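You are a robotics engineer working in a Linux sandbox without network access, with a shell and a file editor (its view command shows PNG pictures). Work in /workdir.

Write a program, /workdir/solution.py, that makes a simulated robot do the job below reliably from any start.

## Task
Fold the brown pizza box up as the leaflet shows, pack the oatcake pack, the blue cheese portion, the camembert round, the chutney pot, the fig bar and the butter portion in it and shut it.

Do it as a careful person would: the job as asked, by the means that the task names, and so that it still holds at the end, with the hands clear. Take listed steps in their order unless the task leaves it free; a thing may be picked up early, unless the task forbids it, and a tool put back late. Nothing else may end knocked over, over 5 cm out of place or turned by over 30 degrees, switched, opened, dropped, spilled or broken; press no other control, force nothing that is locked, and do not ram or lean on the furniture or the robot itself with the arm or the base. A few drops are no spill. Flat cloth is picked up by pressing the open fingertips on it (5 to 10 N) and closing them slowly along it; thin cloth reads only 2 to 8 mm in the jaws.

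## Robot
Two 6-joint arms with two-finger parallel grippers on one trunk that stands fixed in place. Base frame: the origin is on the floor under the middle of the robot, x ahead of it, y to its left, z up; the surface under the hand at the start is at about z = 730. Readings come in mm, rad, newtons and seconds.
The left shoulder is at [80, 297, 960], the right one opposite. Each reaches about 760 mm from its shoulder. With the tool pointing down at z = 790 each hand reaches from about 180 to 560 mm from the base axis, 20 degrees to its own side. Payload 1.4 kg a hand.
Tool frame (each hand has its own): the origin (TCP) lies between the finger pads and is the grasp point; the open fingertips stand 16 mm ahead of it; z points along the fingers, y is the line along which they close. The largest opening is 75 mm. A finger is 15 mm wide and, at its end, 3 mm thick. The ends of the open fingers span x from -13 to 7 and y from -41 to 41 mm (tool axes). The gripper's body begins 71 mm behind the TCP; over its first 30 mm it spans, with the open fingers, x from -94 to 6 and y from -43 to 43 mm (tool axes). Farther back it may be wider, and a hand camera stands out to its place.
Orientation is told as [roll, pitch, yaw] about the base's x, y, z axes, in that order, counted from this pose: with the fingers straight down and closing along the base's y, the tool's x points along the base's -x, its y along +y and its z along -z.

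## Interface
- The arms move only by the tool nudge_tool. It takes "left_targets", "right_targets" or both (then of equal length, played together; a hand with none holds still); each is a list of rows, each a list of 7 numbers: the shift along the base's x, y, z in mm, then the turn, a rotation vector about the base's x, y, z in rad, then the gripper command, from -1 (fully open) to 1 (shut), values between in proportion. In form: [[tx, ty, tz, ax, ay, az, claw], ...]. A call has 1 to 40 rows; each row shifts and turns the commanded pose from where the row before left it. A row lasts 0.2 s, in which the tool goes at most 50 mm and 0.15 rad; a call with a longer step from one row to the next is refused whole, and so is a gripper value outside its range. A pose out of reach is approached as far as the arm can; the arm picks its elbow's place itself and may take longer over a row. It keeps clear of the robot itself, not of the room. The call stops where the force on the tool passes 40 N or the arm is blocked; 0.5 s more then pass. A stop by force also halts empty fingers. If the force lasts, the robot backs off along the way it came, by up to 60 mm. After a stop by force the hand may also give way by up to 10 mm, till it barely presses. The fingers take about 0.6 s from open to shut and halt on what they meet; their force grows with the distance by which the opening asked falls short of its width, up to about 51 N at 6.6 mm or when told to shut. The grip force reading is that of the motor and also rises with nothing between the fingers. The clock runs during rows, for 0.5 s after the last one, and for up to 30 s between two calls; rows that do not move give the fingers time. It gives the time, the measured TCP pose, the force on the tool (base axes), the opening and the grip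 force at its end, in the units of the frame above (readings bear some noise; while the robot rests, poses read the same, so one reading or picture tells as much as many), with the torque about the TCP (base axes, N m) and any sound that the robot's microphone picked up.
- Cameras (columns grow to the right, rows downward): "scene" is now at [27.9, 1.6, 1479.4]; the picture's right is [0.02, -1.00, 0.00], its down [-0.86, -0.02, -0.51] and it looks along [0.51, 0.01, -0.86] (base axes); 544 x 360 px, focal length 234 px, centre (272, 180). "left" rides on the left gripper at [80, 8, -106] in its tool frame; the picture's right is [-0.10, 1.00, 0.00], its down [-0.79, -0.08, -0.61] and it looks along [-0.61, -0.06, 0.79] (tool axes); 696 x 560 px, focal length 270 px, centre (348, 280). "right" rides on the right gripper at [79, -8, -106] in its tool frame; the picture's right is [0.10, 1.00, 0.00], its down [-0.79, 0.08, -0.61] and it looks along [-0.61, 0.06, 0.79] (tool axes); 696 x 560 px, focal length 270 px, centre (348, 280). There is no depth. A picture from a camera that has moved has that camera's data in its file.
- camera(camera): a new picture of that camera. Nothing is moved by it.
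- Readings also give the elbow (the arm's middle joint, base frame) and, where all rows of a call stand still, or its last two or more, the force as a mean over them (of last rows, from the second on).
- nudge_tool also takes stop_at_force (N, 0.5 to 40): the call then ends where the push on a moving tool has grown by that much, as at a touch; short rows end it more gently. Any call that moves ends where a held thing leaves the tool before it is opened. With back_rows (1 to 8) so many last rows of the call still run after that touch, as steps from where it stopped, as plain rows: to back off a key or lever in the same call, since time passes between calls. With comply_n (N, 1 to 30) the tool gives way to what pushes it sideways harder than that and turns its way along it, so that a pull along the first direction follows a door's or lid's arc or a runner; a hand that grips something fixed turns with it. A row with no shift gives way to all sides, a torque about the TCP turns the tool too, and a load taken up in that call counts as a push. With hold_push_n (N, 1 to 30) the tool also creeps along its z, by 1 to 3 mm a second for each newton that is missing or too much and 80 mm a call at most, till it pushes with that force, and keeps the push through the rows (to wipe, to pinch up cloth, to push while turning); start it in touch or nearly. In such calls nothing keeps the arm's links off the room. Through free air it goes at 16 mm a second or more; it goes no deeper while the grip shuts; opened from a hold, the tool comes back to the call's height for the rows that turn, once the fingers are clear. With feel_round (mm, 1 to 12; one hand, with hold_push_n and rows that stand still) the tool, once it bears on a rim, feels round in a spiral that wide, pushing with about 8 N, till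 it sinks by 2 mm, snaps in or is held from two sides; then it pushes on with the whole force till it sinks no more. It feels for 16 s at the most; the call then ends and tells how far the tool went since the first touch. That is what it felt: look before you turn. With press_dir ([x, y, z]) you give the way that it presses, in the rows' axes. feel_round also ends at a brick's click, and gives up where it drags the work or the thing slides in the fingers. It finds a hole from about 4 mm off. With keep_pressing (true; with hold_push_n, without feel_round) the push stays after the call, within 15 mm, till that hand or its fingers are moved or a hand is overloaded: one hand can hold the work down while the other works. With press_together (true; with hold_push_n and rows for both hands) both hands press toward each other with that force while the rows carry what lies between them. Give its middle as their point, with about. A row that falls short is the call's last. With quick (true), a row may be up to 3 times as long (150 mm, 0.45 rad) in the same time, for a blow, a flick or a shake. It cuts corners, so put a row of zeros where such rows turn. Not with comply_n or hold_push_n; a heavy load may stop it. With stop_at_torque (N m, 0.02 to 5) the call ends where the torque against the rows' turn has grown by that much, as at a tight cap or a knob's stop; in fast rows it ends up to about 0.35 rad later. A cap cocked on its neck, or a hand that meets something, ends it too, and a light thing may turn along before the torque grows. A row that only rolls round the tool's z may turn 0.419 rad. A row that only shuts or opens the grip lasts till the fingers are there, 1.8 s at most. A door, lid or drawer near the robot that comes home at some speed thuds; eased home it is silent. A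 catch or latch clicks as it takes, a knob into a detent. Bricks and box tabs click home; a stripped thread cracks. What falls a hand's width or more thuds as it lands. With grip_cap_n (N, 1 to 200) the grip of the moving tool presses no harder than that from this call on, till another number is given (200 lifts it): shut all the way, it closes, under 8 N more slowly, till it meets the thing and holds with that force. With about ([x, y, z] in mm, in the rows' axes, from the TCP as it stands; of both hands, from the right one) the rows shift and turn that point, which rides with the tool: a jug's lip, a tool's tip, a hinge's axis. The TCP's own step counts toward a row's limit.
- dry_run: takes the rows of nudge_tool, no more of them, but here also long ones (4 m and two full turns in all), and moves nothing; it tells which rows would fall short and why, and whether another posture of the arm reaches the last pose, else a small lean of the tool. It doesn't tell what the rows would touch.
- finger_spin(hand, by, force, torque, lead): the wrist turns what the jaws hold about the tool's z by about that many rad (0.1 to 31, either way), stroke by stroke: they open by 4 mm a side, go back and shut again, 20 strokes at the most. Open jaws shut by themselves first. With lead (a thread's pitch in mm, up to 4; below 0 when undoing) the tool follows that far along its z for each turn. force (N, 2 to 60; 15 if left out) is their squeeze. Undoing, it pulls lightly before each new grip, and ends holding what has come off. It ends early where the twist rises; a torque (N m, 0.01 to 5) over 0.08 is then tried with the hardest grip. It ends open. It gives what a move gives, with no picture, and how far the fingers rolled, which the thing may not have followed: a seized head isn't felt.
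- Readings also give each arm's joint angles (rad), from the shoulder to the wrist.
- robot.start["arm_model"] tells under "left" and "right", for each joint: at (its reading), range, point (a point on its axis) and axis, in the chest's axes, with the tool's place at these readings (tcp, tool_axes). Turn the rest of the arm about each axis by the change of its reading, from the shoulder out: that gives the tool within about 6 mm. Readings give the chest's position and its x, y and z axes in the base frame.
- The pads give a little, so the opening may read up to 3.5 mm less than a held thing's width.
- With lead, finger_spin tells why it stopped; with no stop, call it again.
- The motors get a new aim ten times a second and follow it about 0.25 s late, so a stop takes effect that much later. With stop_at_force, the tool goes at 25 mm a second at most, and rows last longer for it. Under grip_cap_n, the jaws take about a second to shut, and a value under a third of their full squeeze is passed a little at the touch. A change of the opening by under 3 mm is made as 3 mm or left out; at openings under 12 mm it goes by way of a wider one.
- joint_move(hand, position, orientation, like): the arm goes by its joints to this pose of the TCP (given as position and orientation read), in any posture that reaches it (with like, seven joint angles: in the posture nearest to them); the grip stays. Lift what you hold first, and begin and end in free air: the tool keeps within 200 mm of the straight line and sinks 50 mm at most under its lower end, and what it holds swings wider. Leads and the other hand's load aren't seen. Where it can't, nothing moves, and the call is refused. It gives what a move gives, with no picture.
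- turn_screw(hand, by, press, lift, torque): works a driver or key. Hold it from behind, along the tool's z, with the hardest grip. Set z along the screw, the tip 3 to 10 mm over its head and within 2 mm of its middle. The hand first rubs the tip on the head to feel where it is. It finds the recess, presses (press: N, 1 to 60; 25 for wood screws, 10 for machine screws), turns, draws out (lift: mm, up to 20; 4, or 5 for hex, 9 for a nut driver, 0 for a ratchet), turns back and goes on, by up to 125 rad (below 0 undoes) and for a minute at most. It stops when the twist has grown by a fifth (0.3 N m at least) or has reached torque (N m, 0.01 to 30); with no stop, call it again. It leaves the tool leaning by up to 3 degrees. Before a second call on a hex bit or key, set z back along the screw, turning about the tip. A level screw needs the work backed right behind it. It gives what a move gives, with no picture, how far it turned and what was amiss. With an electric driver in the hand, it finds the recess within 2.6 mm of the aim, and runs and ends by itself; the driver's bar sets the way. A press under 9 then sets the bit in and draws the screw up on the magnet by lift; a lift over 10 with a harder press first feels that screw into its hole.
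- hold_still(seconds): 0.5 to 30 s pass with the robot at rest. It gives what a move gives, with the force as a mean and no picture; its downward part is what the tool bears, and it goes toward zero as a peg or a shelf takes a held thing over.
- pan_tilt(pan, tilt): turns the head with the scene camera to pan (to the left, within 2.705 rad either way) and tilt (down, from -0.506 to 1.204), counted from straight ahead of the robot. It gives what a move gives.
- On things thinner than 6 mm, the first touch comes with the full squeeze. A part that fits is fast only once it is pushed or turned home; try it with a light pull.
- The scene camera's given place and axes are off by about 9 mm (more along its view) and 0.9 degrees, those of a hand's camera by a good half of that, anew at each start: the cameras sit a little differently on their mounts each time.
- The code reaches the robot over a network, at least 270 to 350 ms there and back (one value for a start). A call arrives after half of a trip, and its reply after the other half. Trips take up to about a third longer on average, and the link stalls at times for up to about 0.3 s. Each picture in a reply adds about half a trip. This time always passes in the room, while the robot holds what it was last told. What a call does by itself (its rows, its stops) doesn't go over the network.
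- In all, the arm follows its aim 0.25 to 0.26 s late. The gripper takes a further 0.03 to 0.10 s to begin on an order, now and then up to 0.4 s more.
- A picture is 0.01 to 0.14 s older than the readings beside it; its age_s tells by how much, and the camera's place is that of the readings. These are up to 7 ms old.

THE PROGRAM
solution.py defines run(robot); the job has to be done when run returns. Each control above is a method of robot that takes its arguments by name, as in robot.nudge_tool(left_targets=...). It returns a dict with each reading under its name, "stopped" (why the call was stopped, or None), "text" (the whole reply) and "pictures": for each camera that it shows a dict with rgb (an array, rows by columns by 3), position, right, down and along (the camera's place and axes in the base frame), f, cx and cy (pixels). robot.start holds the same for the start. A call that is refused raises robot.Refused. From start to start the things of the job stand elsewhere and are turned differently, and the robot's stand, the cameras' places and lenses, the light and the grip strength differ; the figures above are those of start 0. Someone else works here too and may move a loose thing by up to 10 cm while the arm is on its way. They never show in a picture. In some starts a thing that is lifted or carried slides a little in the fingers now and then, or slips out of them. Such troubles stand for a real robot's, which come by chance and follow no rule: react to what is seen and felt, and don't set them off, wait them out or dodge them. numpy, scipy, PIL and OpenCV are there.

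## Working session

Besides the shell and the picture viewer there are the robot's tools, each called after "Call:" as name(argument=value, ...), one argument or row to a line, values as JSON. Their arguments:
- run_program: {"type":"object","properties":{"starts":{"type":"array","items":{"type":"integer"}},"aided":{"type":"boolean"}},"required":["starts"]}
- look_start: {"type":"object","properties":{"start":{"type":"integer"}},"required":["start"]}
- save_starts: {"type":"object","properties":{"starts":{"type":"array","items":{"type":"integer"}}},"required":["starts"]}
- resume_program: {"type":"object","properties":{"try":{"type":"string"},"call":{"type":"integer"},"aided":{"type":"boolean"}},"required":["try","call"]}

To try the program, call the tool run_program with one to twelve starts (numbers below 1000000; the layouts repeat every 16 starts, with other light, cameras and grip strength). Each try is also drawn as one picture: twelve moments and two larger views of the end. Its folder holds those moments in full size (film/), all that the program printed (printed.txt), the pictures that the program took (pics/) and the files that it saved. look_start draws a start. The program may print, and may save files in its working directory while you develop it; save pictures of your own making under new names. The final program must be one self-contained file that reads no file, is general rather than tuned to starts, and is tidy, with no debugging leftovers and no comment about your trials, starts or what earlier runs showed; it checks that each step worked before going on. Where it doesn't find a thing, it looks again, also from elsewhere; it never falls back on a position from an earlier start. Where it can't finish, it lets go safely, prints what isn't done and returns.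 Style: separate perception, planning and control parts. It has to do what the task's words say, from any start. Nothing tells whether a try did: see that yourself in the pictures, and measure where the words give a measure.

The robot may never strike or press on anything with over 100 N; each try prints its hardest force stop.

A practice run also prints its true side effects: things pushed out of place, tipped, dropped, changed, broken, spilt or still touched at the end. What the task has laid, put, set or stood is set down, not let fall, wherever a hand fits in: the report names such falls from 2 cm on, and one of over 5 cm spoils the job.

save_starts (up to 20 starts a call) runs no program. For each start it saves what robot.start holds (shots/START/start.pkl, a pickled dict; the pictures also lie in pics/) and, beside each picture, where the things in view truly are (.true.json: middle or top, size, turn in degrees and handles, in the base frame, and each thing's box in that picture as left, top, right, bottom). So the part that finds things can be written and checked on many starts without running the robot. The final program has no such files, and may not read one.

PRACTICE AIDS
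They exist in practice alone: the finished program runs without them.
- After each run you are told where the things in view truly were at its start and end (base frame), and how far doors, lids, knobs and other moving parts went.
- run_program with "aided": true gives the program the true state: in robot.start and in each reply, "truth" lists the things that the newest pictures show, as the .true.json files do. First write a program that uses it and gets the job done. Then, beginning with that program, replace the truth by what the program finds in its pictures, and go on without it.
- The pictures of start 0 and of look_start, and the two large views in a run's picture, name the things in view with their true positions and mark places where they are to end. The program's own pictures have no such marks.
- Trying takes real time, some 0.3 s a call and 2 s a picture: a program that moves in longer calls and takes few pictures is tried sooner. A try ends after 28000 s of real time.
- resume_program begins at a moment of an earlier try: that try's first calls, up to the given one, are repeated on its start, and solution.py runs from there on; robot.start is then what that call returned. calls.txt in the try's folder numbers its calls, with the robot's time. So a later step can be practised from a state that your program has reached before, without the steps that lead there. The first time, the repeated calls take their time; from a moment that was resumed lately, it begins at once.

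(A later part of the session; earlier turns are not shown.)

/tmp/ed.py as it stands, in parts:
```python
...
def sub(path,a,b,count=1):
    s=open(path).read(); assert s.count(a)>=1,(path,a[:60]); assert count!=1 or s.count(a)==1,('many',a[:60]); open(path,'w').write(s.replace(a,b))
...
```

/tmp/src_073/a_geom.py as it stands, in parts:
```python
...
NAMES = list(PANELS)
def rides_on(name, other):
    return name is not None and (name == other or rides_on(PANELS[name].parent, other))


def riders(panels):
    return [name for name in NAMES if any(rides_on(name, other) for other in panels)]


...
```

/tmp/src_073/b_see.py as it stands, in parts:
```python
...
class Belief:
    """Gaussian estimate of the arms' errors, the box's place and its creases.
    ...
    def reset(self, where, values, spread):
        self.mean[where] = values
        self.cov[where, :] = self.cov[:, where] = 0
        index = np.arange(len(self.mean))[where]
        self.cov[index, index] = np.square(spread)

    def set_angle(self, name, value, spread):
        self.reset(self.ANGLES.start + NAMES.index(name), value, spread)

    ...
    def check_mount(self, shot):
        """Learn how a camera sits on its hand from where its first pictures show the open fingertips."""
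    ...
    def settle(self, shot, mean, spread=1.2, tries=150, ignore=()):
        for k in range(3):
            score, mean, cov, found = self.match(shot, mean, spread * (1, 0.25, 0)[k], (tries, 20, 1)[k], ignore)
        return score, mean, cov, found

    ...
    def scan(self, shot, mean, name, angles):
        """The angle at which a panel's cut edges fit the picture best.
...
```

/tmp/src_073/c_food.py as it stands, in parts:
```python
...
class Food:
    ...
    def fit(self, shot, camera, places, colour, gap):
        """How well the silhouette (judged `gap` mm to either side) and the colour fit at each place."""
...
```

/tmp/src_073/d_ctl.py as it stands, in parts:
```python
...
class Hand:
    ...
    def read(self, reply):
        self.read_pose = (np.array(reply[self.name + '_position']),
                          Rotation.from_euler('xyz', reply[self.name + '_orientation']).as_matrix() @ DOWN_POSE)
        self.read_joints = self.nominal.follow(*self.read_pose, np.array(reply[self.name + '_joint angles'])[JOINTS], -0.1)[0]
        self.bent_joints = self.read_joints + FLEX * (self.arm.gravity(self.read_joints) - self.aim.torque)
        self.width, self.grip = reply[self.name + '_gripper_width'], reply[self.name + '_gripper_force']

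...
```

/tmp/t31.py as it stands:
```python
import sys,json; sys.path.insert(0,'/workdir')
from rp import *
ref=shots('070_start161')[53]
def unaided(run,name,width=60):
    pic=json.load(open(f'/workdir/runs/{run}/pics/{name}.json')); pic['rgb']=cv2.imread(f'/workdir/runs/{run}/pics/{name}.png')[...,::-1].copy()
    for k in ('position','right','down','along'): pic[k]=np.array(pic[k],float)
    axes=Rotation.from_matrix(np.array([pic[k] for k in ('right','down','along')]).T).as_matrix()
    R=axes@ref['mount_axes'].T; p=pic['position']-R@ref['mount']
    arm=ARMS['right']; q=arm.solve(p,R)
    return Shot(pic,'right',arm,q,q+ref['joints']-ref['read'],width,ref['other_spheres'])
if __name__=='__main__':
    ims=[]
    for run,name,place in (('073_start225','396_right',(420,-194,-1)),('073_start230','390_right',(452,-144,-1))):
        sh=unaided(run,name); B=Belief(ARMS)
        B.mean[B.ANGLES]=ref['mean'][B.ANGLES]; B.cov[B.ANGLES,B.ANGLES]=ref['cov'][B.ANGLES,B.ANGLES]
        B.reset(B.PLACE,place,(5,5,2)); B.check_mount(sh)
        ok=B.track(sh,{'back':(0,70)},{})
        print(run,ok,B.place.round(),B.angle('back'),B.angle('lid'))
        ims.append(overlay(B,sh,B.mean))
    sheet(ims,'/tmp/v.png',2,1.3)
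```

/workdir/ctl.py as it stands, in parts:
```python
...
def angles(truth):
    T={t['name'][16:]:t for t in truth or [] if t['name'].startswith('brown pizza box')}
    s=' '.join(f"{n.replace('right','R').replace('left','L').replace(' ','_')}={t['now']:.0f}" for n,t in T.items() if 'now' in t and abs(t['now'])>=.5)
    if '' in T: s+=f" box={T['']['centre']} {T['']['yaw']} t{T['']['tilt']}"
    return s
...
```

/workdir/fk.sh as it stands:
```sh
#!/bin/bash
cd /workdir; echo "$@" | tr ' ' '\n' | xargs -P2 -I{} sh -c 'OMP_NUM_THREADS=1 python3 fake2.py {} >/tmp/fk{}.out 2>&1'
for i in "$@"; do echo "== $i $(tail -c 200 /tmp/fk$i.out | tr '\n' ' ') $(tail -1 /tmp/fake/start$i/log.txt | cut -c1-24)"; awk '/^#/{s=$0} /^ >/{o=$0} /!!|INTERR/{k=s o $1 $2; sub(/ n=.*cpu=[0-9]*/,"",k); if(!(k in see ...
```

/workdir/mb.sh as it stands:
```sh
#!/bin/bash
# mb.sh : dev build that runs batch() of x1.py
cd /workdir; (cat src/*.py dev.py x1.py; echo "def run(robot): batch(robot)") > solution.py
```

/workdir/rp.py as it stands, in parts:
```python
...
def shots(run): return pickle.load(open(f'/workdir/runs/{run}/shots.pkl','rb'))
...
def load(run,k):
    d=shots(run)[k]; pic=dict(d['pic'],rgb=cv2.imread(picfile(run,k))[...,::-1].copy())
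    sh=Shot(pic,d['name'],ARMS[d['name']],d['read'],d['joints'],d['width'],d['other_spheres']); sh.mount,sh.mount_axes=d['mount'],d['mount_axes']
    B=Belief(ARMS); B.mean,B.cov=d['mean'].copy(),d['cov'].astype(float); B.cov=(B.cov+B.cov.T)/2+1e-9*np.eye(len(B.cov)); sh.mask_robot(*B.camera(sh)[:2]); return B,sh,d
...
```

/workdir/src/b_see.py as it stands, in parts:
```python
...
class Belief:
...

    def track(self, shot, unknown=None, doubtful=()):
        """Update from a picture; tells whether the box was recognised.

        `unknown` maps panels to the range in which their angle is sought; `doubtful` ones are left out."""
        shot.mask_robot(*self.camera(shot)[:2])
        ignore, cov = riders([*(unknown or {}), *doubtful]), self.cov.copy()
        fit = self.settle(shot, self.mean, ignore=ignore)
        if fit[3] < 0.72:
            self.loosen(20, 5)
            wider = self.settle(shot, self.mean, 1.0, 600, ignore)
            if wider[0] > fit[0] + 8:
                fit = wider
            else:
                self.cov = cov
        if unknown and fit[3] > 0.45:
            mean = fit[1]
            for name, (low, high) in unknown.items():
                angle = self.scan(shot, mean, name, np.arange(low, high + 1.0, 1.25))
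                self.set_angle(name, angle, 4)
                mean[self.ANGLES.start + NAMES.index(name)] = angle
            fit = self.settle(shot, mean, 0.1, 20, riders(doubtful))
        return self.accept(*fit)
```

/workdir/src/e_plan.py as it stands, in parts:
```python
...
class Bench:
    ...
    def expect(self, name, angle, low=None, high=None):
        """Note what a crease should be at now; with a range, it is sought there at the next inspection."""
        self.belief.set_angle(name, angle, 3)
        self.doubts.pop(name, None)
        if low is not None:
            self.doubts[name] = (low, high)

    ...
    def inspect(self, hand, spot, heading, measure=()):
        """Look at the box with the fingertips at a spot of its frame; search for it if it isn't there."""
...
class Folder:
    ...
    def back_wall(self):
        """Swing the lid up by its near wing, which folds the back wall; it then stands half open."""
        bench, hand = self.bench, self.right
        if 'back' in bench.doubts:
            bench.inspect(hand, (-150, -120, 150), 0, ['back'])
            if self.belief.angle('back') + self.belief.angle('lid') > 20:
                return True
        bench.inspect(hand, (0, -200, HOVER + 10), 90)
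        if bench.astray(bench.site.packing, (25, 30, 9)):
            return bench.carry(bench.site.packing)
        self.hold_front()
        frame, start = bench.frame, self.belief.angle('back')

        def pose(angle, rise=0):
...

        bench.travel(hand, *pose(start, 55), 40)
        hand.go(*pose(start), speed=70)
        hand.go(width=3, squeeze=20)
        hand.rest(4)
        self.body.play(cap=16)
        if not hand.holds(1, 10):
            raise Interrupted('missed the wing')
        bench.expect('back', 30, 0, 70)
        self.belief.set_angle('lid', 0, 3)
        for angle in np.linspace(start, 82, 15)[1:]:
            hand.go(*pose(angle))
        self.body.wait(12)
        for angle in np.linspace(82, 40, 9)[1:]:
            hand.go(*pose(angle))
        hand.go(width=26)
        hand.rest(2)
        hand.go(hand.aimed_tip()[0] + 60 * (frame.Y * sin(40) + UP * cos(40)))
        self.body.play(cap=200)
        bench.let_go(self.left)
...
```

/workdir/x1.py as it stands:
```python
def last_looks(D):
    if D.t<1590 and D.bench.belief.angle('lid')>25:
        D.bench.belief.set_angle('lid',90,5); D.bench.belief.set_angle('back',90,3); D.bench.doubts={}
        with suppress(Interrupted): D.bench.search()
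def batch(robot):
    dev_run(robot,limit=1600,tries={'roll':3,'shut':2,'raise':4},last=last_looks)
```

```bash
cd /workdir; cat > /tmp/e5.py <<'E'
exec(open('/tmp/ed.py').read())
sub(S,'''    def track(self, shot, unknown=None, doubtful=()):''','''    def refit(self, shot, mean, name, angles, ignore):
        """For a panel that carries far-reaching others: the state in which the whole box fits best, from each of these angles."""
        fits = []
        for angle in angles:
            self.set_angle(name, angle, 4)
            trial = mean.copy()
            trial[self.ANGLES.start + NAMES.index(name)] = angle
            fits.append(self.settle(shot, trial, 0.5, 30, ignore))
        return max(fits, key=lambda fit: fit[0])[1]

    def track(self, shot, unknown=None, doubtful=()):''')
sub(S,'''                angle = self.scan(shot, mean, name, np.arange(low, high + 1.0, 1.25))
                self.set_angle(name, angle, 4)
                mean[self.ANGLES.start + NAMES.index(name)] = angle
''','''                index = self.ANGLES.start + NAMES.index(name)
                if rides_on('lid', name):
                    mean = self.refit(shot, mean, name, np.arange(low, high + 1.0, 4), riders(doubtful))
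                else:
                    mean[index] = self.scan(shot, mean, name, np.arange(low, high + 1.0, 1.25))
                self.set_angle(name, mean[index], 4)
''')
E
python3 /tmp/e5.py; sed -n 198,212p src/a_geom.py; grep -n "self.latched\|self.tucked =\|def __init__" src/e_plan.py | head -12
cat > /tmp/t34.py <<'E'
import sys,json,time; sys.path.insert(0,'/workdir'); sys.path.insert(0,'/tmp')
from t31 import *
rng=np.random.default_rng(1)
for d in sorted(glob.glob('/workdir/runs/0[67]*_start*/shots.pkl')):
    run=d.split('/')[-2]
    for k,s in enumerate(shots(run)):
        if s['doubts'].get('back')==(0,70) and s['name']=='right' and 'after' in s:
            B,sh,dd=load(run,k); t=time.process_time(); ok=B.track(sh,{'back':(0,70)},{}); t=time.process_time()-t
            a=s['after'][51:]
            print(run[-3:],ok,'%.0f+%.0f was %.0f+%.0f'%(B.angle('back'),B.angle('lid'),a[4],a[5]),(B.place-s['after'][48:51]).round(),end=' | ')
print(t)
E
time python3 /tmp/t34.py
```

```text
NAMES = list(PANELS)


def rides_on(name, other):
    return name is not None and (name == other or rides_on(PANELS[name].parent, other))


def riders(panels):
    return [name for name in NAMES if any(rides_on(name, other) for other in panels)]


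RIDES = np.array([[rides_on(a, b) for b in NAMES] for a in NAMES])


def panel_poses(place, angles):
8:    def __init__(self, place):
39:    def __init__(self, name, place):
62:    def __init__(self, edge, back, tray):
88:    def __init__(self, robot):
344:    def __init__(self, bench):
348:        self.latched = self.tucked = False
577:        if self.latched:
601:        self.latched = self.fold_rim() and self.seat_tabs()
602:        if not self.latched:
909:        self.tucked = not shows_food(shot, camera, np.array([frame.at(*spot, 21) for spot in spots_around((0, 5), 88, 4)]))
922:            self.tucked = self.tuck_in()
112 True 28+-1 was 28+-1 [-0.  0. -0.] | 113 True 30+-0 was 30+-0 [-0. -0. -0.] | 114 True 26+1 was 26+1 [-0. -0. -0.] | 115 True 31+4 was 31+4 [ 0. -0.  0.] | 116 True 29+-0 was 29+-0 [-0. -0. -0.] | 117 True 27+1 was 27+1 [ 0. -0. -0.] | 118 True 27+-0 was 25+0 [-0. -0. -0.] | 119 True 28+0 was 28+0 [-0. -0. -0.] | 120 True 27+2 was 28+1 [-0. -0. -0.] | 121 True 26+5 was 25+7 [ 1.  1. -0.] | 122 True 30+-1 was 27+0 [-2. -1. -1.] | 123 True 28+1 was 27+1 [ 0.  0. -0.] | 128 True 28+3 was 28+3 [ 0. -0. -0.] | 129 True 30+-2 was 28+1 [ 1. -0. -0.] | 130 True 28+0 was 28+1 [-1.  0.  0.] | 131 True 28+1 was 28+1 [-0. -0. -0.] | 132 True 27+4 was 27+4 [ 0.  0. -0.] | 133 True 28+0 was 27+1 [-4.  1.  1.] | 134 True 26+0 was 26+1 [-1. -0. -0.] | 135 True 29+0 was 29+0 [-0.  0.  0.] | 136 True 31+-2 was 31+-2 [-0. -0.  0.] | 137 True 29+-1 was 29+-1 [-0. -0. -0.] | 140 True 30+-2 was 30+-2 [-0.  0.  0.] | 141 True 30+-2 was 28+-1 [-1. -1. -0.] | 142 True 25+4 was 25+4 [-0.  0.  0.] | 143 True 24+-0 was 24+-0 [ 0. -0. -0.] | 145 True 29+6 was 27+4 [-9. -1.  0.] | 146 True 25+2 was 23+3 [-6. -1.  0.] | 147 True 26+3 was 26+3 [-4.  0.  1.] | 148 True 23+0 was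 23+1 [-4. -0.  1.] | 149 True 24+4 was 25+4 [-1.  0.  0.] | 150 True 26+5 was 26+5 [-0. -0. -0.] | 152 True 25+2 was 25+1 [-0. -0. -0.] | 154 True 26+-1 was 26+-1 [-0.  0. -0.] | 155 True 28+1 was 28+1 [-0.  0.  0.] | 156 True 23+1 was 23+1 [-1.  0.  0.] | 157 True 27+4 was 26+4 [-1. -1. -0.] | 158 True 25+-0 was 25+0 [-0.  0.  0.] | 159 True 24+1 was 24+1 [ 0. -0. -0.] | 160 True 25+0 was 25+0 [-0. -0.  0.] | 161 True 24+1 was 24+1 [-0. -0. -0.] | 162 True 25+-1 was 27+-2 [1. 1. 0.] | 163 True 25+5 was 25+5 [-0.  0.  0.] | 164 True 26+2 was 25+2 [-1. -1. -0.] | 167 True 24+0 was 24+0 [ 0.  0. -0.] | 1.7320231049999961
real	0m40.438s
user	1m18.597s
sys	0m0.333s
```

```bash
cd /workdir; cat > /tmp/e6.py <<'E'
exec(open('/tmp/ed.py').read())
sub(P,"self.latched = self.tucked = False","self.latched = self.swung = self.tucked = False")
sub(P,'''        if 'back' in bench.doubts:
            bench.inspect(hand, (-150, -120, 150), 0, ['back'])
''','''        if self.swung:
            bench.expect('back', 30, 0, 70)
            self.belief.set_angle('lid', 0, 3)
            bench.inspect(hand, (-150, -120, 150), 0, ['back'])
''')
sub(P,'''        bench.expect('back', 30, 0, 70)
        self.belief.set_angle('lid', 0, 3)
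        for angle in np.linspace(start, 82, 15)[1:]:
''','''        self.swung = True
        for angle in np.linspace(start, 82, 15)[1:]:
''')
E
python3 /tmp/e6.py
cat > /tmp/t35.py <<'E'
import sys,json,time; sys.path.insert(0,'/workdir'); sys.path.insert(0,'/tmp')
from t31 import *
rng=np.random.default_rng(1)
for run in ('067_start145','067_start146','067_start147','067_start148','064_start133'):
    for k,s in enumerate(shots(run)):
        if s['doubts'].get('back')==(0,70) and s['name']=='right' and 'after' in s:
            B,sh,dd=load(run,k); ok=B.track(sh,{'back':(0,70)},{})
            print(run,'prior',(s['mean'][48:51]-s['box']).round(),'old',(s['after'][48:51]-s['box']).round(),'new',(B.place-s['box']).round())
# close view with the right lid angle, and the failed pictures with large errors
for run,name,close,place in (('073_start225','396_right','399_right',(420,-194,-1)),('073_start230','390_right','393_right',(452,-144,-1))):
    sh=unaided(run,name); B=Belief(ARMS)
    B.mean[B.ANGLES]=ref['mean'][B.ANGLES]; B.cov[B.ANGLES,B.ANGLES]=ref['cov'][B.ANGLES,B.ANGLES]
    B.reset(B.PLACE,place,(5,5,2)); B.check_mount(sh); B.track(sh,{'back':(0,70)},{}); good=B.mean.copy()
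    print(run,'close view',B.track(unaided(run,close),{},{}),B.angle('back').round(1))
    out=[]
    for t in range(10):
        C=Belief(ARMS); C.cov=ref['cov'].astype(float); C.cov=(C.cov+C.cov.T)/2+1e-9*np.eye(72)
        e=np.linalg.cholesky(C.cov)@rng.normal(size=72); e[:48]*=4; e[48:51]*=1.5; e[[57,61,65]]+=rng.normal(size=3)*3
        C.mean=good+e
        C.set_angle('back',30,3); C.set_angle('lid',0,3)
        ok=C.track(sh,{'back':(0,70)},{}); out.append((ok,round(C.angle('back')+C.angle('lid'))))
    print(out)
E
time python3 /tmp/t35.py; sed -n 340,430p src/e_plan.py
```

```text
067_start145 prior [-5.  6.  0.] old [ 2.  3. -0.] new [-6.  1. -0.]
067_start146 prior [-3.  0. -0.] old [ 0.  3. -0.] new [-5.  3. -0.]
067_start147 prior [-3. -3.  0.] old [-3.  1. -1.] new [-6.  1. -0.]
067_start148 prior [-4. -1. -0.] old [-2.  3. -1.] new [-6.  2. -0.]
064_start133 prior [-4. -2. -0.] old [-2.  1. -1.] new [-6.  2. -0.]
073_start225 close view True 22.1
[(True, 24), (True, 25), (True, 24), (True, 23), (True, 24), (True, 24), (True, 24), (True, 25), (True, 24), (True, 25)]
073_start230 close view True 22.7
[(True, 25), (True, 25), (True, 25), (True, 25), (True, 27), (True, 26), (True, 26), (False, 68), (True, 25), (True, 28)]
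    # inward and down, the right push forward and down, and the number of steps to this mark.
    FLAP = 78    # the angle to which it springs back
    TUCKING = [(0, FLAP, 0, 0, -0.5, 3.8, 0), (0, 88, 2.2, 1, 0.7, 3.5, 3), (0, 106, 6, 1.5, 4, 4.1, 4), (1, 106, 6, 1, 4, 4.5, 10)]

    def __init__(self, bench):
        self.bench, self.body, self.belief = bench, bench.body, bench.belief
        self.left, self.right = bench.left, bench.right
        self.overfolds, self.lifts, self.just_lifted = dict.fromkeys(NAMES, 0), dict.fromkeys(NAMES, 0), None
        self.latched = self.swung = self.tucked = False

    def measure(self, name):
        """The angle of a crease of the lying blank, seen from where its panel isn't edge on."""
        x, y, _ = Crease.SPOTS[name]
        outside = 20 if 'far' in name else -60 if 'near' in name else 100
        spot = np.array([x, y, HOVER + 6]) + outside * PANELS[name].out
        self.bench.inspect(self.right, spot, 0 if name in ('inner', 'flap') else 90, [name])
        return self.belief.angle(name)

    def land(self, crease, inset, roll, push, load, width):
        """Press the inner finger on the card beside a crease, the outer one beyond the panel's edge."""
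        hand, point = self.right, crease.point - inset * crease.out
        self.bench.travel(hand, point + (HOVER - 5) * UP, crease.tool(roll), width, crease.finger)
        hand.go(point + 20 * UP, speed=80)
        hand.rest(1)
        self.body.settle(hand, cap=200)
        hand.go(point + 2 * UP, speed=35)
        hand.rest(1)
        hand.go(point, force=-push * UP, load=load * crease.finger)
        self.body.play()
        self.belief.loosen(9, 2.5)

    def leave(self, crease, roll, width):
        hand = self.right
        point = hand.aimed_tip(crease.finger)[0]
        hand.go(point, crease.tool(roll), hand.width, 2, force=-6 * UP)
        hand.go(width=width, force=-6 * UP)
        hand.go(point + 5 * UP)
        hand.go(point + HOVER * UP, crease.tool(0))
        self.body.play(cap=200)

    def lift(self, crease, inset=18, top=24):
        """Pinch a flat panel's edge against the finger that pins the card, and roll it off the table."""
        hand, (cap, pull, load) = self.right, self.PINCHES[self.lifts[crease.name] % len(self.PINCHES)]
        self.lifts[crease.name] += 1
        self.bench.expect(crease.name, 12, 0, 72 if self.lifts[crease.name] > 2 else 40)
        self.land(crease, inset, -4, 21, load - 0.1, min(crease.length + inset + 10, 75))
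        hand.go(width=crease.length + inset - 2, squeeze=8, force=-21 * UP - pull * crease.out, load=load * crease.finger)
        hand.rest(2)
        self.body.play(cap=cap)
        hand.go(R=crease.tool(8), width=hand.width, squeeze=25, force=-21 * UP - pull * crease.out, swing=0.14)
        hand.go(R=crease.tool(top), force=-19 * UP - 2 * crease.out, swing=0.25)
        self.body.play()
        self.leave(crease, top - 12, 75)

    def roll_up(self, crease, angle, top=52, inset=8):
        """Hold a lifted panel between its edge and its crease, and roll it further."""
        hand, out = self.right, crease.out
        top = first(range(top, 20, -2), lambda roll: hand.reaches(crease.point, crease.tool(roll + 1), crease.finger, 45))
        width = inset + crease.length * cos(angle + 3) + 1.5 * sin(angle)
        self.bench.expect(crease.name, 28, 0, 72)
        self.land(crease, inset, -3, 19, 0.6 if angle < 15 else 1, min(width + 18, 75))
        hand.go(crease.point - (inset - 3) * out, width=width, squeeze=10, force=-19 * UP - 2 * out)
        hand.rest(3)
        self.body.play(cap=11)
        hand.go(R=crease.tool(0.4 * top), width=hand.width, squeeze=25, force=-18 * UP - out, moment=0.25 * crease.axis, swing=0.3)
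        self.body.play(cap=14)
        hand.go(R=crease.tool(top), width=hand.width, squeeze=25, force=-15 * UP, moment=0.4 * crease.axis, swing=0.25)
        self.body.play(cap=17)
        self.leave(crease, top - 22, 68)

    def bend_over(self, crease, angle, top, work, end):
        """Take a half-raised panel by its faces and, with the box at `work`, bend it so far over that it
        springs back to upright. The box is left at `end`."""
        hand, name, length = self.right, crease.name, crease.length
        roll = first(np.arange(max(-14, angle - 92), 12, 2), lambda r: all(hand.reaches(*crease.astride(r, h, 20)) for h in (10, 70)))
        gap = 90 + roll - angle
        inner, outer = -8 if angle < 60 else -18, max(length * sin(gap), 0) + 18
        low = max(outer * np.tan(rad(-roll)) + 1, 4)
        height = np.clip(length * (1 - cos(gap)) + low - 3, 10, length - 20)
        if angle > 60:
            low = height = length - 26
        point, R = crease.astride(roll, low, (inner + outer) / 2)
        self.bench.travel(hand, point + 64 * UP, R, outer - inner)
        hand.go(point + 40 * UP, speed=70)
        hand.rest(1)
        self.body.settle(hand, cap=200)
        self.bench.expect(name, angle, 0, 100)
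        self.belief.loosen(8, 2)
        hand.go(point, speed=45)
        hand.go(force=-2 * UP)
        hand.go(*crease.astride(roll, height), 3, SHUT, force=-5 * UP, moment=0.4 * crease.axis, speed=70)
real	0m23.276s
user	0m45.656s
sys	0m0.157s
```

```bash
cd /workdir; python3 /tmp/ends.py 073
```

```text
(no output)
```

View /tmp/end_a.png

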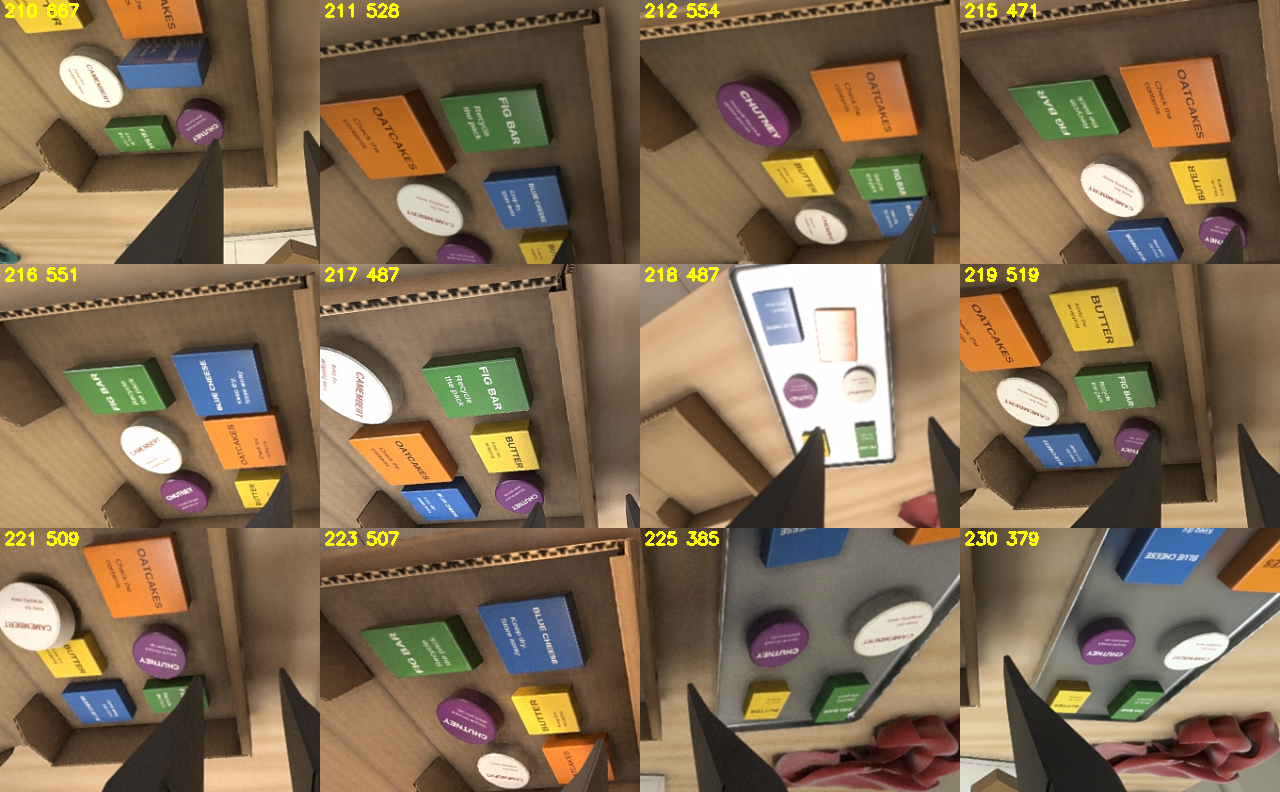

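View /tmp/end_b.png

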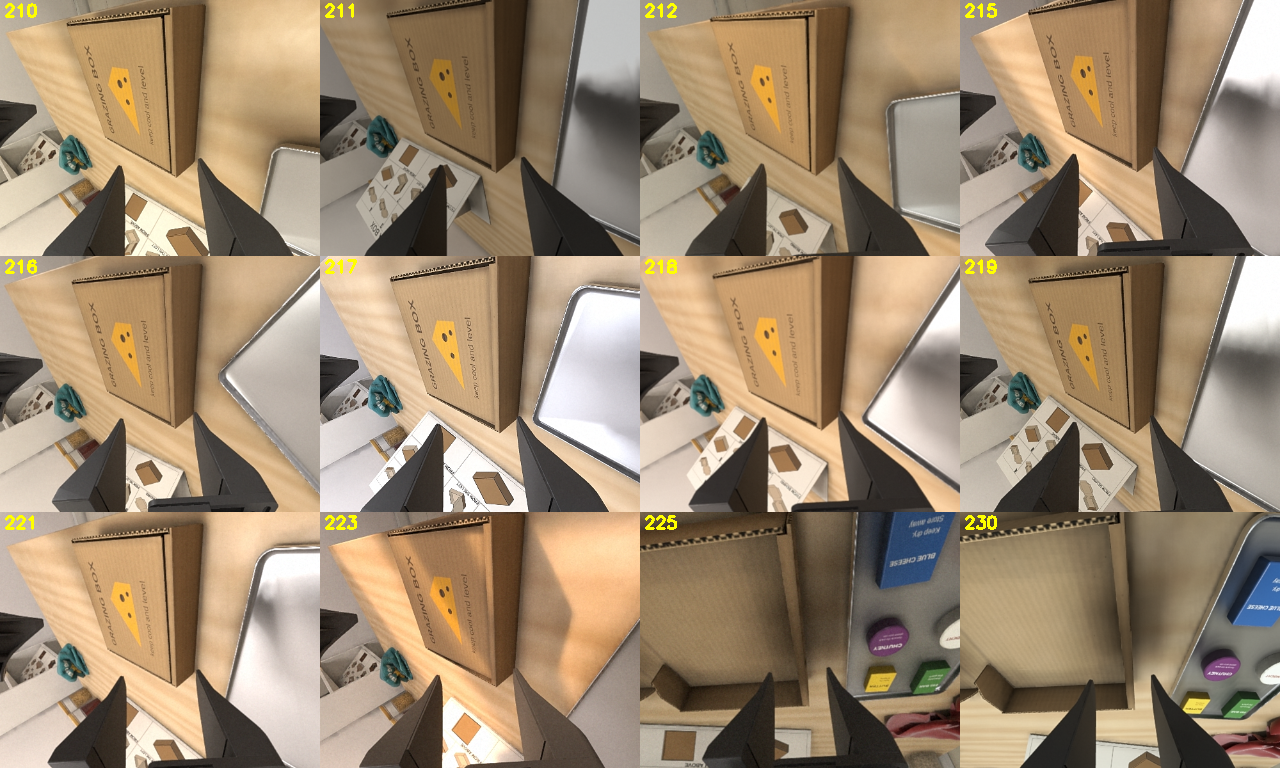

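```bash
cd /workdir; ./mb.sh; timeout 560 ./fk.sh 1 3 6 9 10 0 2>&1 | cut -c1-200 | tail -30
```

```text
== 1 The box is folded, packed and shut.  # END n=428 t=1108 base=
# pack the foods  > stow oatcake right L1 p15 (0 -39)   INTERRUPTED stow fell ['stow:48']
== 3 The box is folded, packed and shut.  # END n=414 t=1061 base=
# pack the foods  > stow oatcake left L1 p15 (-51 -39)   INTERRUPTED stow fell ['stow:48']
== 6 The box is folded, packed and shut.  # END n=431 t=1110 base=
# pack the foods  > stow oatcake right L1 p33 (0 -39)   INTERRUPTED stow fell ['stow:48']
== 9 The box is folded, packed and shut.  # END n=429 t=1097 base=
# pack the foods  > stow butter  left L1 p33 (0 33)   INTERRUPTED stow fell ['stow:48']
== 10 The box is folded, packed and shut.  # END n=430 t=1109 base=
# pack the foods  > stow oatcake right L1 p15 (51 -39)   INTERRUPTED stow fell ['stow:48']
== 0 The box is folded, packed and shut.  # END n=422 t=1086 base=
# pack the foods  > stow blue ch right L1 p15 (51 -39)   INTERRUPTED stow fell ['stow:48']
```

```bash
cd /workdir; cat /tmp/ends.py | head -30; for s in 210 218 221; do ls runs/073_start$s/pics | grep png | tail -32 | sed 's/.png//; s/_right/r/; s/_left/l/' | tr '\n' ' '; echo; done; sed -n 1,148p src/f_pack.py
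```

```text
import sys,glob,json,numpy as np,cv2
run=sys.argv[1]; dirs=sorted(glob.glob(f'/workdir/runs/{run}_start*'))
A=[];B=[]
for d in dirs:
    ps=sorted(glob.glob(d+'/pics/*_left.png')); name=d.split('start')[1]
    pick=None
    for p in ps[::-1]:
        j=json.load(open(p[:-3]+'json')); j=j.get('camera',j)
        al=np.array(j['along']); pos=np.array(j['position'])
        im=cv2.imread(p); h,s,v=cv2.split(cv2.cvtColor(im,cv2.COLOR_BGR2HSV))
        if al[2]<-0.6 and ((h>40)&(h<70)&(s>90)).sum()>60 and ((h>135)&(h<165)&(s>70)).sum()>60: pick=p;break
    im=cv2.imread(pick); h,s,v=cv2.split(cv2.cvtColor(im,cv2.COLOR_BGR2HSV))
    ys,xs=np.nonzero(((h>135)&(h<165)&(s>70)&(v>40))|((h>45)&(h<65)&(s>90)&(v>40)))
    cx,cy=int(np.median(xs)),int(np.median(ys)); x0=np.clip(cx-170,0,696-340); y0=np.clip(cy-140,0,560-280)
    t=cv2.resize(im[y0:y0+280,x0:x0+340],(320,264)); cv2.putText(t,name+' '+pick[-12:-9],(4,16),0,.55,(0,255,255),2); A.append(t)
    t=cv2.resize(cv2.imread(ps[-1])[:400,100:600],(320,256)); cv2.putText(t,name,(4,16),0,.55,(0,255,255),2); B.append(t)
for T,n in((A,'a'),(B,'b')):
    while len(T)%4: T.append(np.zeros_like(T[0]))
    cv2.imwrite(f'/tmp/end_{n}.png',np.vstack([np.hstack(T[i:i+4]) for i in range(0,len(T),4)]))
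544l 547l 550l 553l 559l 566l 571l 574l 577l 580l 589l 591l 594l 597l 600l 607l 610l 613l 616l 625l 628l 631l 634l 639l 646l 651l 657l 661l 664l 667l 680l 692l 
419r 428r 437r 440r 444l 455r 459l 462l 465l 468l 471l 474l 478r 484l 487l 490l 494r 499r 507r 512r 521l 528l 538r 544r 551l 557l 563l 569l 576l 579l 591l 602l 
328r 337r 349r 359r 362r 370r 375r 387r 396r 399r 403l 414r 418l 421l 424l 427l 431r 438r 445l 451l 458l 463l 469l 474l 481l 487l 495l 500l 506l 509l 522l 533l 


def finger_outline(width):
    """Points on the outside of the fingers, the gripper's body and its camera, in the tool frame."""
    zs = np.linspace(-65, 16, 12)
    lows, thicks = (np.interp(zs, [-65, -45, -15, 0, 16], v) for v in ([-94, -55, -30, -18, -6], [30, 20, 8, 5, 3]))
    points = [(x, s * (width / 2 + y), z) for z, low, thick in zip(zs, lows, thicks) for x, y in ((low, 2), (7, thick)) for s in (-1, 1)]
    return np.array(points + [(x, y, z) for x, z in ((-94, -71), (10, -71), (70, -102), (106, -104), (114, -135)) for y in (-50, 0, 50)])


class Grasp:
    """A way to take a food: the hand, whether the jaws span its length, and how far the fingers slant."""

    def __init__(self, bench, food, hand, lengthwise, pitch):
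        self.bench, self.food, self.hand, self.lengthwise, self.pitch = bench, food, hand, lengthwise, pitch
        self.span = food.length if lengthwise else food.width

    def poses(self, place):
        """Fingertip poses that hold the food at a place, each with its cost."""
        hand, centre = self.hand, np.r_[place[:2], Food.floor + self.food.height / 2]
        bearing = hand.bearing(centre)
        headings = bearing + np.array([0, -30, 30, -60, 60]) if self.food.round else place[2] + 90 * self.lengthwise + np.array([0, 180])
        for heading in headings:
            for lean in (0, 5, 10, 15):
                R = turn(turn(UP, bearing) @ EY, -lean) @ turn(UP, heading) @ turn(EY, -self.pitch) @ DOWN_POSE
                low = 1 + 7 * abs(R[2, 0]) + self.span / 2 * abs(R[2, 1])
                tip = np.r_[place[:2], Food.floor + low] + (15 * R[2, 0] + 3) * unit(R[:, 0] * [1, 1, 0])
                if hand.reaches(tip, R) and hand.reaches(np.r_[tip[:2], TABLE + HOVER + 10], R):
                    yield lean ** 2 / 20 + abs((heading - bearing + 180) % 360 - 180) / 90, tip, R
                    break

    def best(self, place, play, neighbours=()):
        """The cheapest pose at a place, where too little room for the jaws, opened by `play`, adds to the cost."""
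        frame, options = self.bench.frame, []
        boxed = abs(frame.local(np.r_[place[:2], TABLE])).max() < 95
        for cost, tip, R in self.poses(place):
            points = tip + (finger_outline(self.span + play) - tip_offset(0, 0)) @ R.T
            x, y, z = frame.local(points).T
            inside = np.minimum(92.5 - abs(x), np.minimum(89 - y, y + 94))
            walls = inside[(z < 54) & (inside > -25)] if boxed else -inside[z < 54] - 10
            lid = ((z + 1.4 * (y + 99)) / 1.7)[y < -99]
            room = min(99, *walls, *lid, *(food.distance(points[z < 22]) for food in neighbours))
            options.append((cost + max(5 - room, 0) ** 2 / 12, tip, R))
        return min(options, key=lambda p: p[0], default=(np.inf,))

    def pick(self):
        return self.best(self.food.place, 19, [food for food in self.bench.foods if food is not self.food and food.place is not None])

    def put(self, slot):
        frame = self.bench.frame
        return self.best(np.r_[frame.at(*slot, 0)[:2], frame.place[2] + 90], 9)


class Packer:
    """Moves the foods from the tray into the box."""

    SLOTS = [(51, -39), (0, -39), (51, 33), (-51, -39), (0, 33), (-51, 33)]

    def __init__(self, bench):
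        self.bench, self.body = bench, bench.body
        self.packed, self.tried = [], []

    def grasps(self, food):
        for hand in self.body.hands:
            for lengthwise in (True,) if food.round else (True, False):
                for pitch in (5, 15, 25, 33, 41, 50):
                    grasp = Grasp(self.bench, food, hand, lengthwise, pitch)
                    cost = grasp.pick()[0] + abs(pitch - 15) / 15 + (not lengthwise) + 2 * (hand is self.bench.right)
                    cost += self.tried.count((food, hand, lengthwise, pitch))
                    if cost < np.inf:
                        yield cost, grasp

    def plan(self, loose):
        """Share the free slots out among the loose foods; gives (grasp, slot) pairs, the farthest slot first."""
        if not loose:
            return []
        frame = self.bench.frame
        taken = np.array([frame.local(np.r_[food.place[:2], TABLE])[:2] for food in self.packed] + [(999, 999)])
        free = sorted(self.SLOTS, key=lambda slot: -norm((taken - slot) / (51, 72), axis=1).min())[:len(loose)]
        table = []
        for food in loose:
            grasps = sorted(self.grasps(food), key=lambda g: g[0])
            table.append([])
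            for slot in free:
                best = (1e3, None)
                for cost, grasp in grasps:
                    if cost < best[0]:
                        best = min(best, (cost + grasp.put(slot)[0], grasp), key=lambda g: g[0])
                table[-1].append(best)
        pairs = zip(*linear_sum_assignment([[cost for cost, _ in row] for row in table]))
        return sorted([(table[i][k][1], free[k]) for i, k in pairs if table[i][k][1]], key=lambda p: self.SLOTS.index(p[1]))

    def sight(self, hand, food):
        """Measure a food's place anew from where the hand is; a faint fit counts only where the food was expected."""
        place, quality = food.seek(*self.bench.food_shot(hand), spots_around(food.place, 16, 4))
        if quality < 0.28 or quality < 0.44 and norm(place[:2] - food.place[:2]) > 6:
            raise Interrupted('food not where expected')
        food.place = place

    def take(self, grasp):
        bench, hand, food = self.bench, grasp.hand, grasp.food
        self.tried.append((food, hand, grasp.lengthwise, grasp.pitch))
        bench.park(self.body.other(hand))
        for _ in range(3):
            before, pose = food.place.copy(), grasp.pick()[1:]
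            if not pose:
                raise Interrupted('out of reach')
            bench.travel(hand, np.r_[pose[0][:2], TABLE + HOVER], pose[1], 75)
            self.sight(hand, food)
            if norm(food.place[:2] - before[:2]) < 12:
                break
        pose = grasp.pick()[1:]
        if not pose:
            raise Interrupted('out of reach')
        tip, R = pose
        hand.go(tip + 28 * UP, R, min(grasp.span + 19, 75), speed=90)
        hand.rest(1)
        self.body.settle(hand, cap=200)
        hand.go(tip, speed=40)
        hand.go(force=-1.5 * UP)
        hand.rest(1)
        hand.go(width=grasp.span, squeeze=SHUT)
        hand.rest(9)
        self.body.play(cap=5)
        if not hand.holds(grasp.span - 6, grasp.span + 6):
            raise Interrupted('missed the food')
        hand.aim.width = hand.width

    def lower(self, hand, tip, R):
        """Bring the held food down to the floor; tells whether it got there."""
        hand.go(tip + 30 * UP, R, speed=70)
        hand.rest(1)
        self.body.settle(hand)
        hand.go(tip, speed=35)
        hand.go(force=-2 * UP)
        hand.rest(2)
        self.body.play()
        return hand.tip()[0][2] < tip[2] + 12

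    def stow(self, grasp, slot):
        """Set the held food down in its slot, wherever the box is now; if that fails, set it back."""
        bench, hand, food = self.bench, grasp.hand, grasp.food
        searched = False
        for _ in range(5):
            try:
                before, pose = bench.frame, grasp.put(slot)[1:]
                if not pose:
                    break
```

```bash
cd /workdir; python3 - <<'E'
import cv2,numpy as np
def P(s,n): 
    im=cv2.imread(f'runs/073_start{s}/pics/{n}_left.png')[:420,40:660].copy(); cv2.putText(im,f'{s} {n}',(4,20),0,.7,(0,255,255),2); return im
rows=[[P(221,495),P(221,500),P(221,506)],[P(221,509),P(210,661),P(210,667)],[P(218,569),P(218,576),P(218,579)]]
cv2.imwrite('/tmp/v.png',np.vstack([np.hstack(r) for r in rows]))
E
```

```text
(no output)
```

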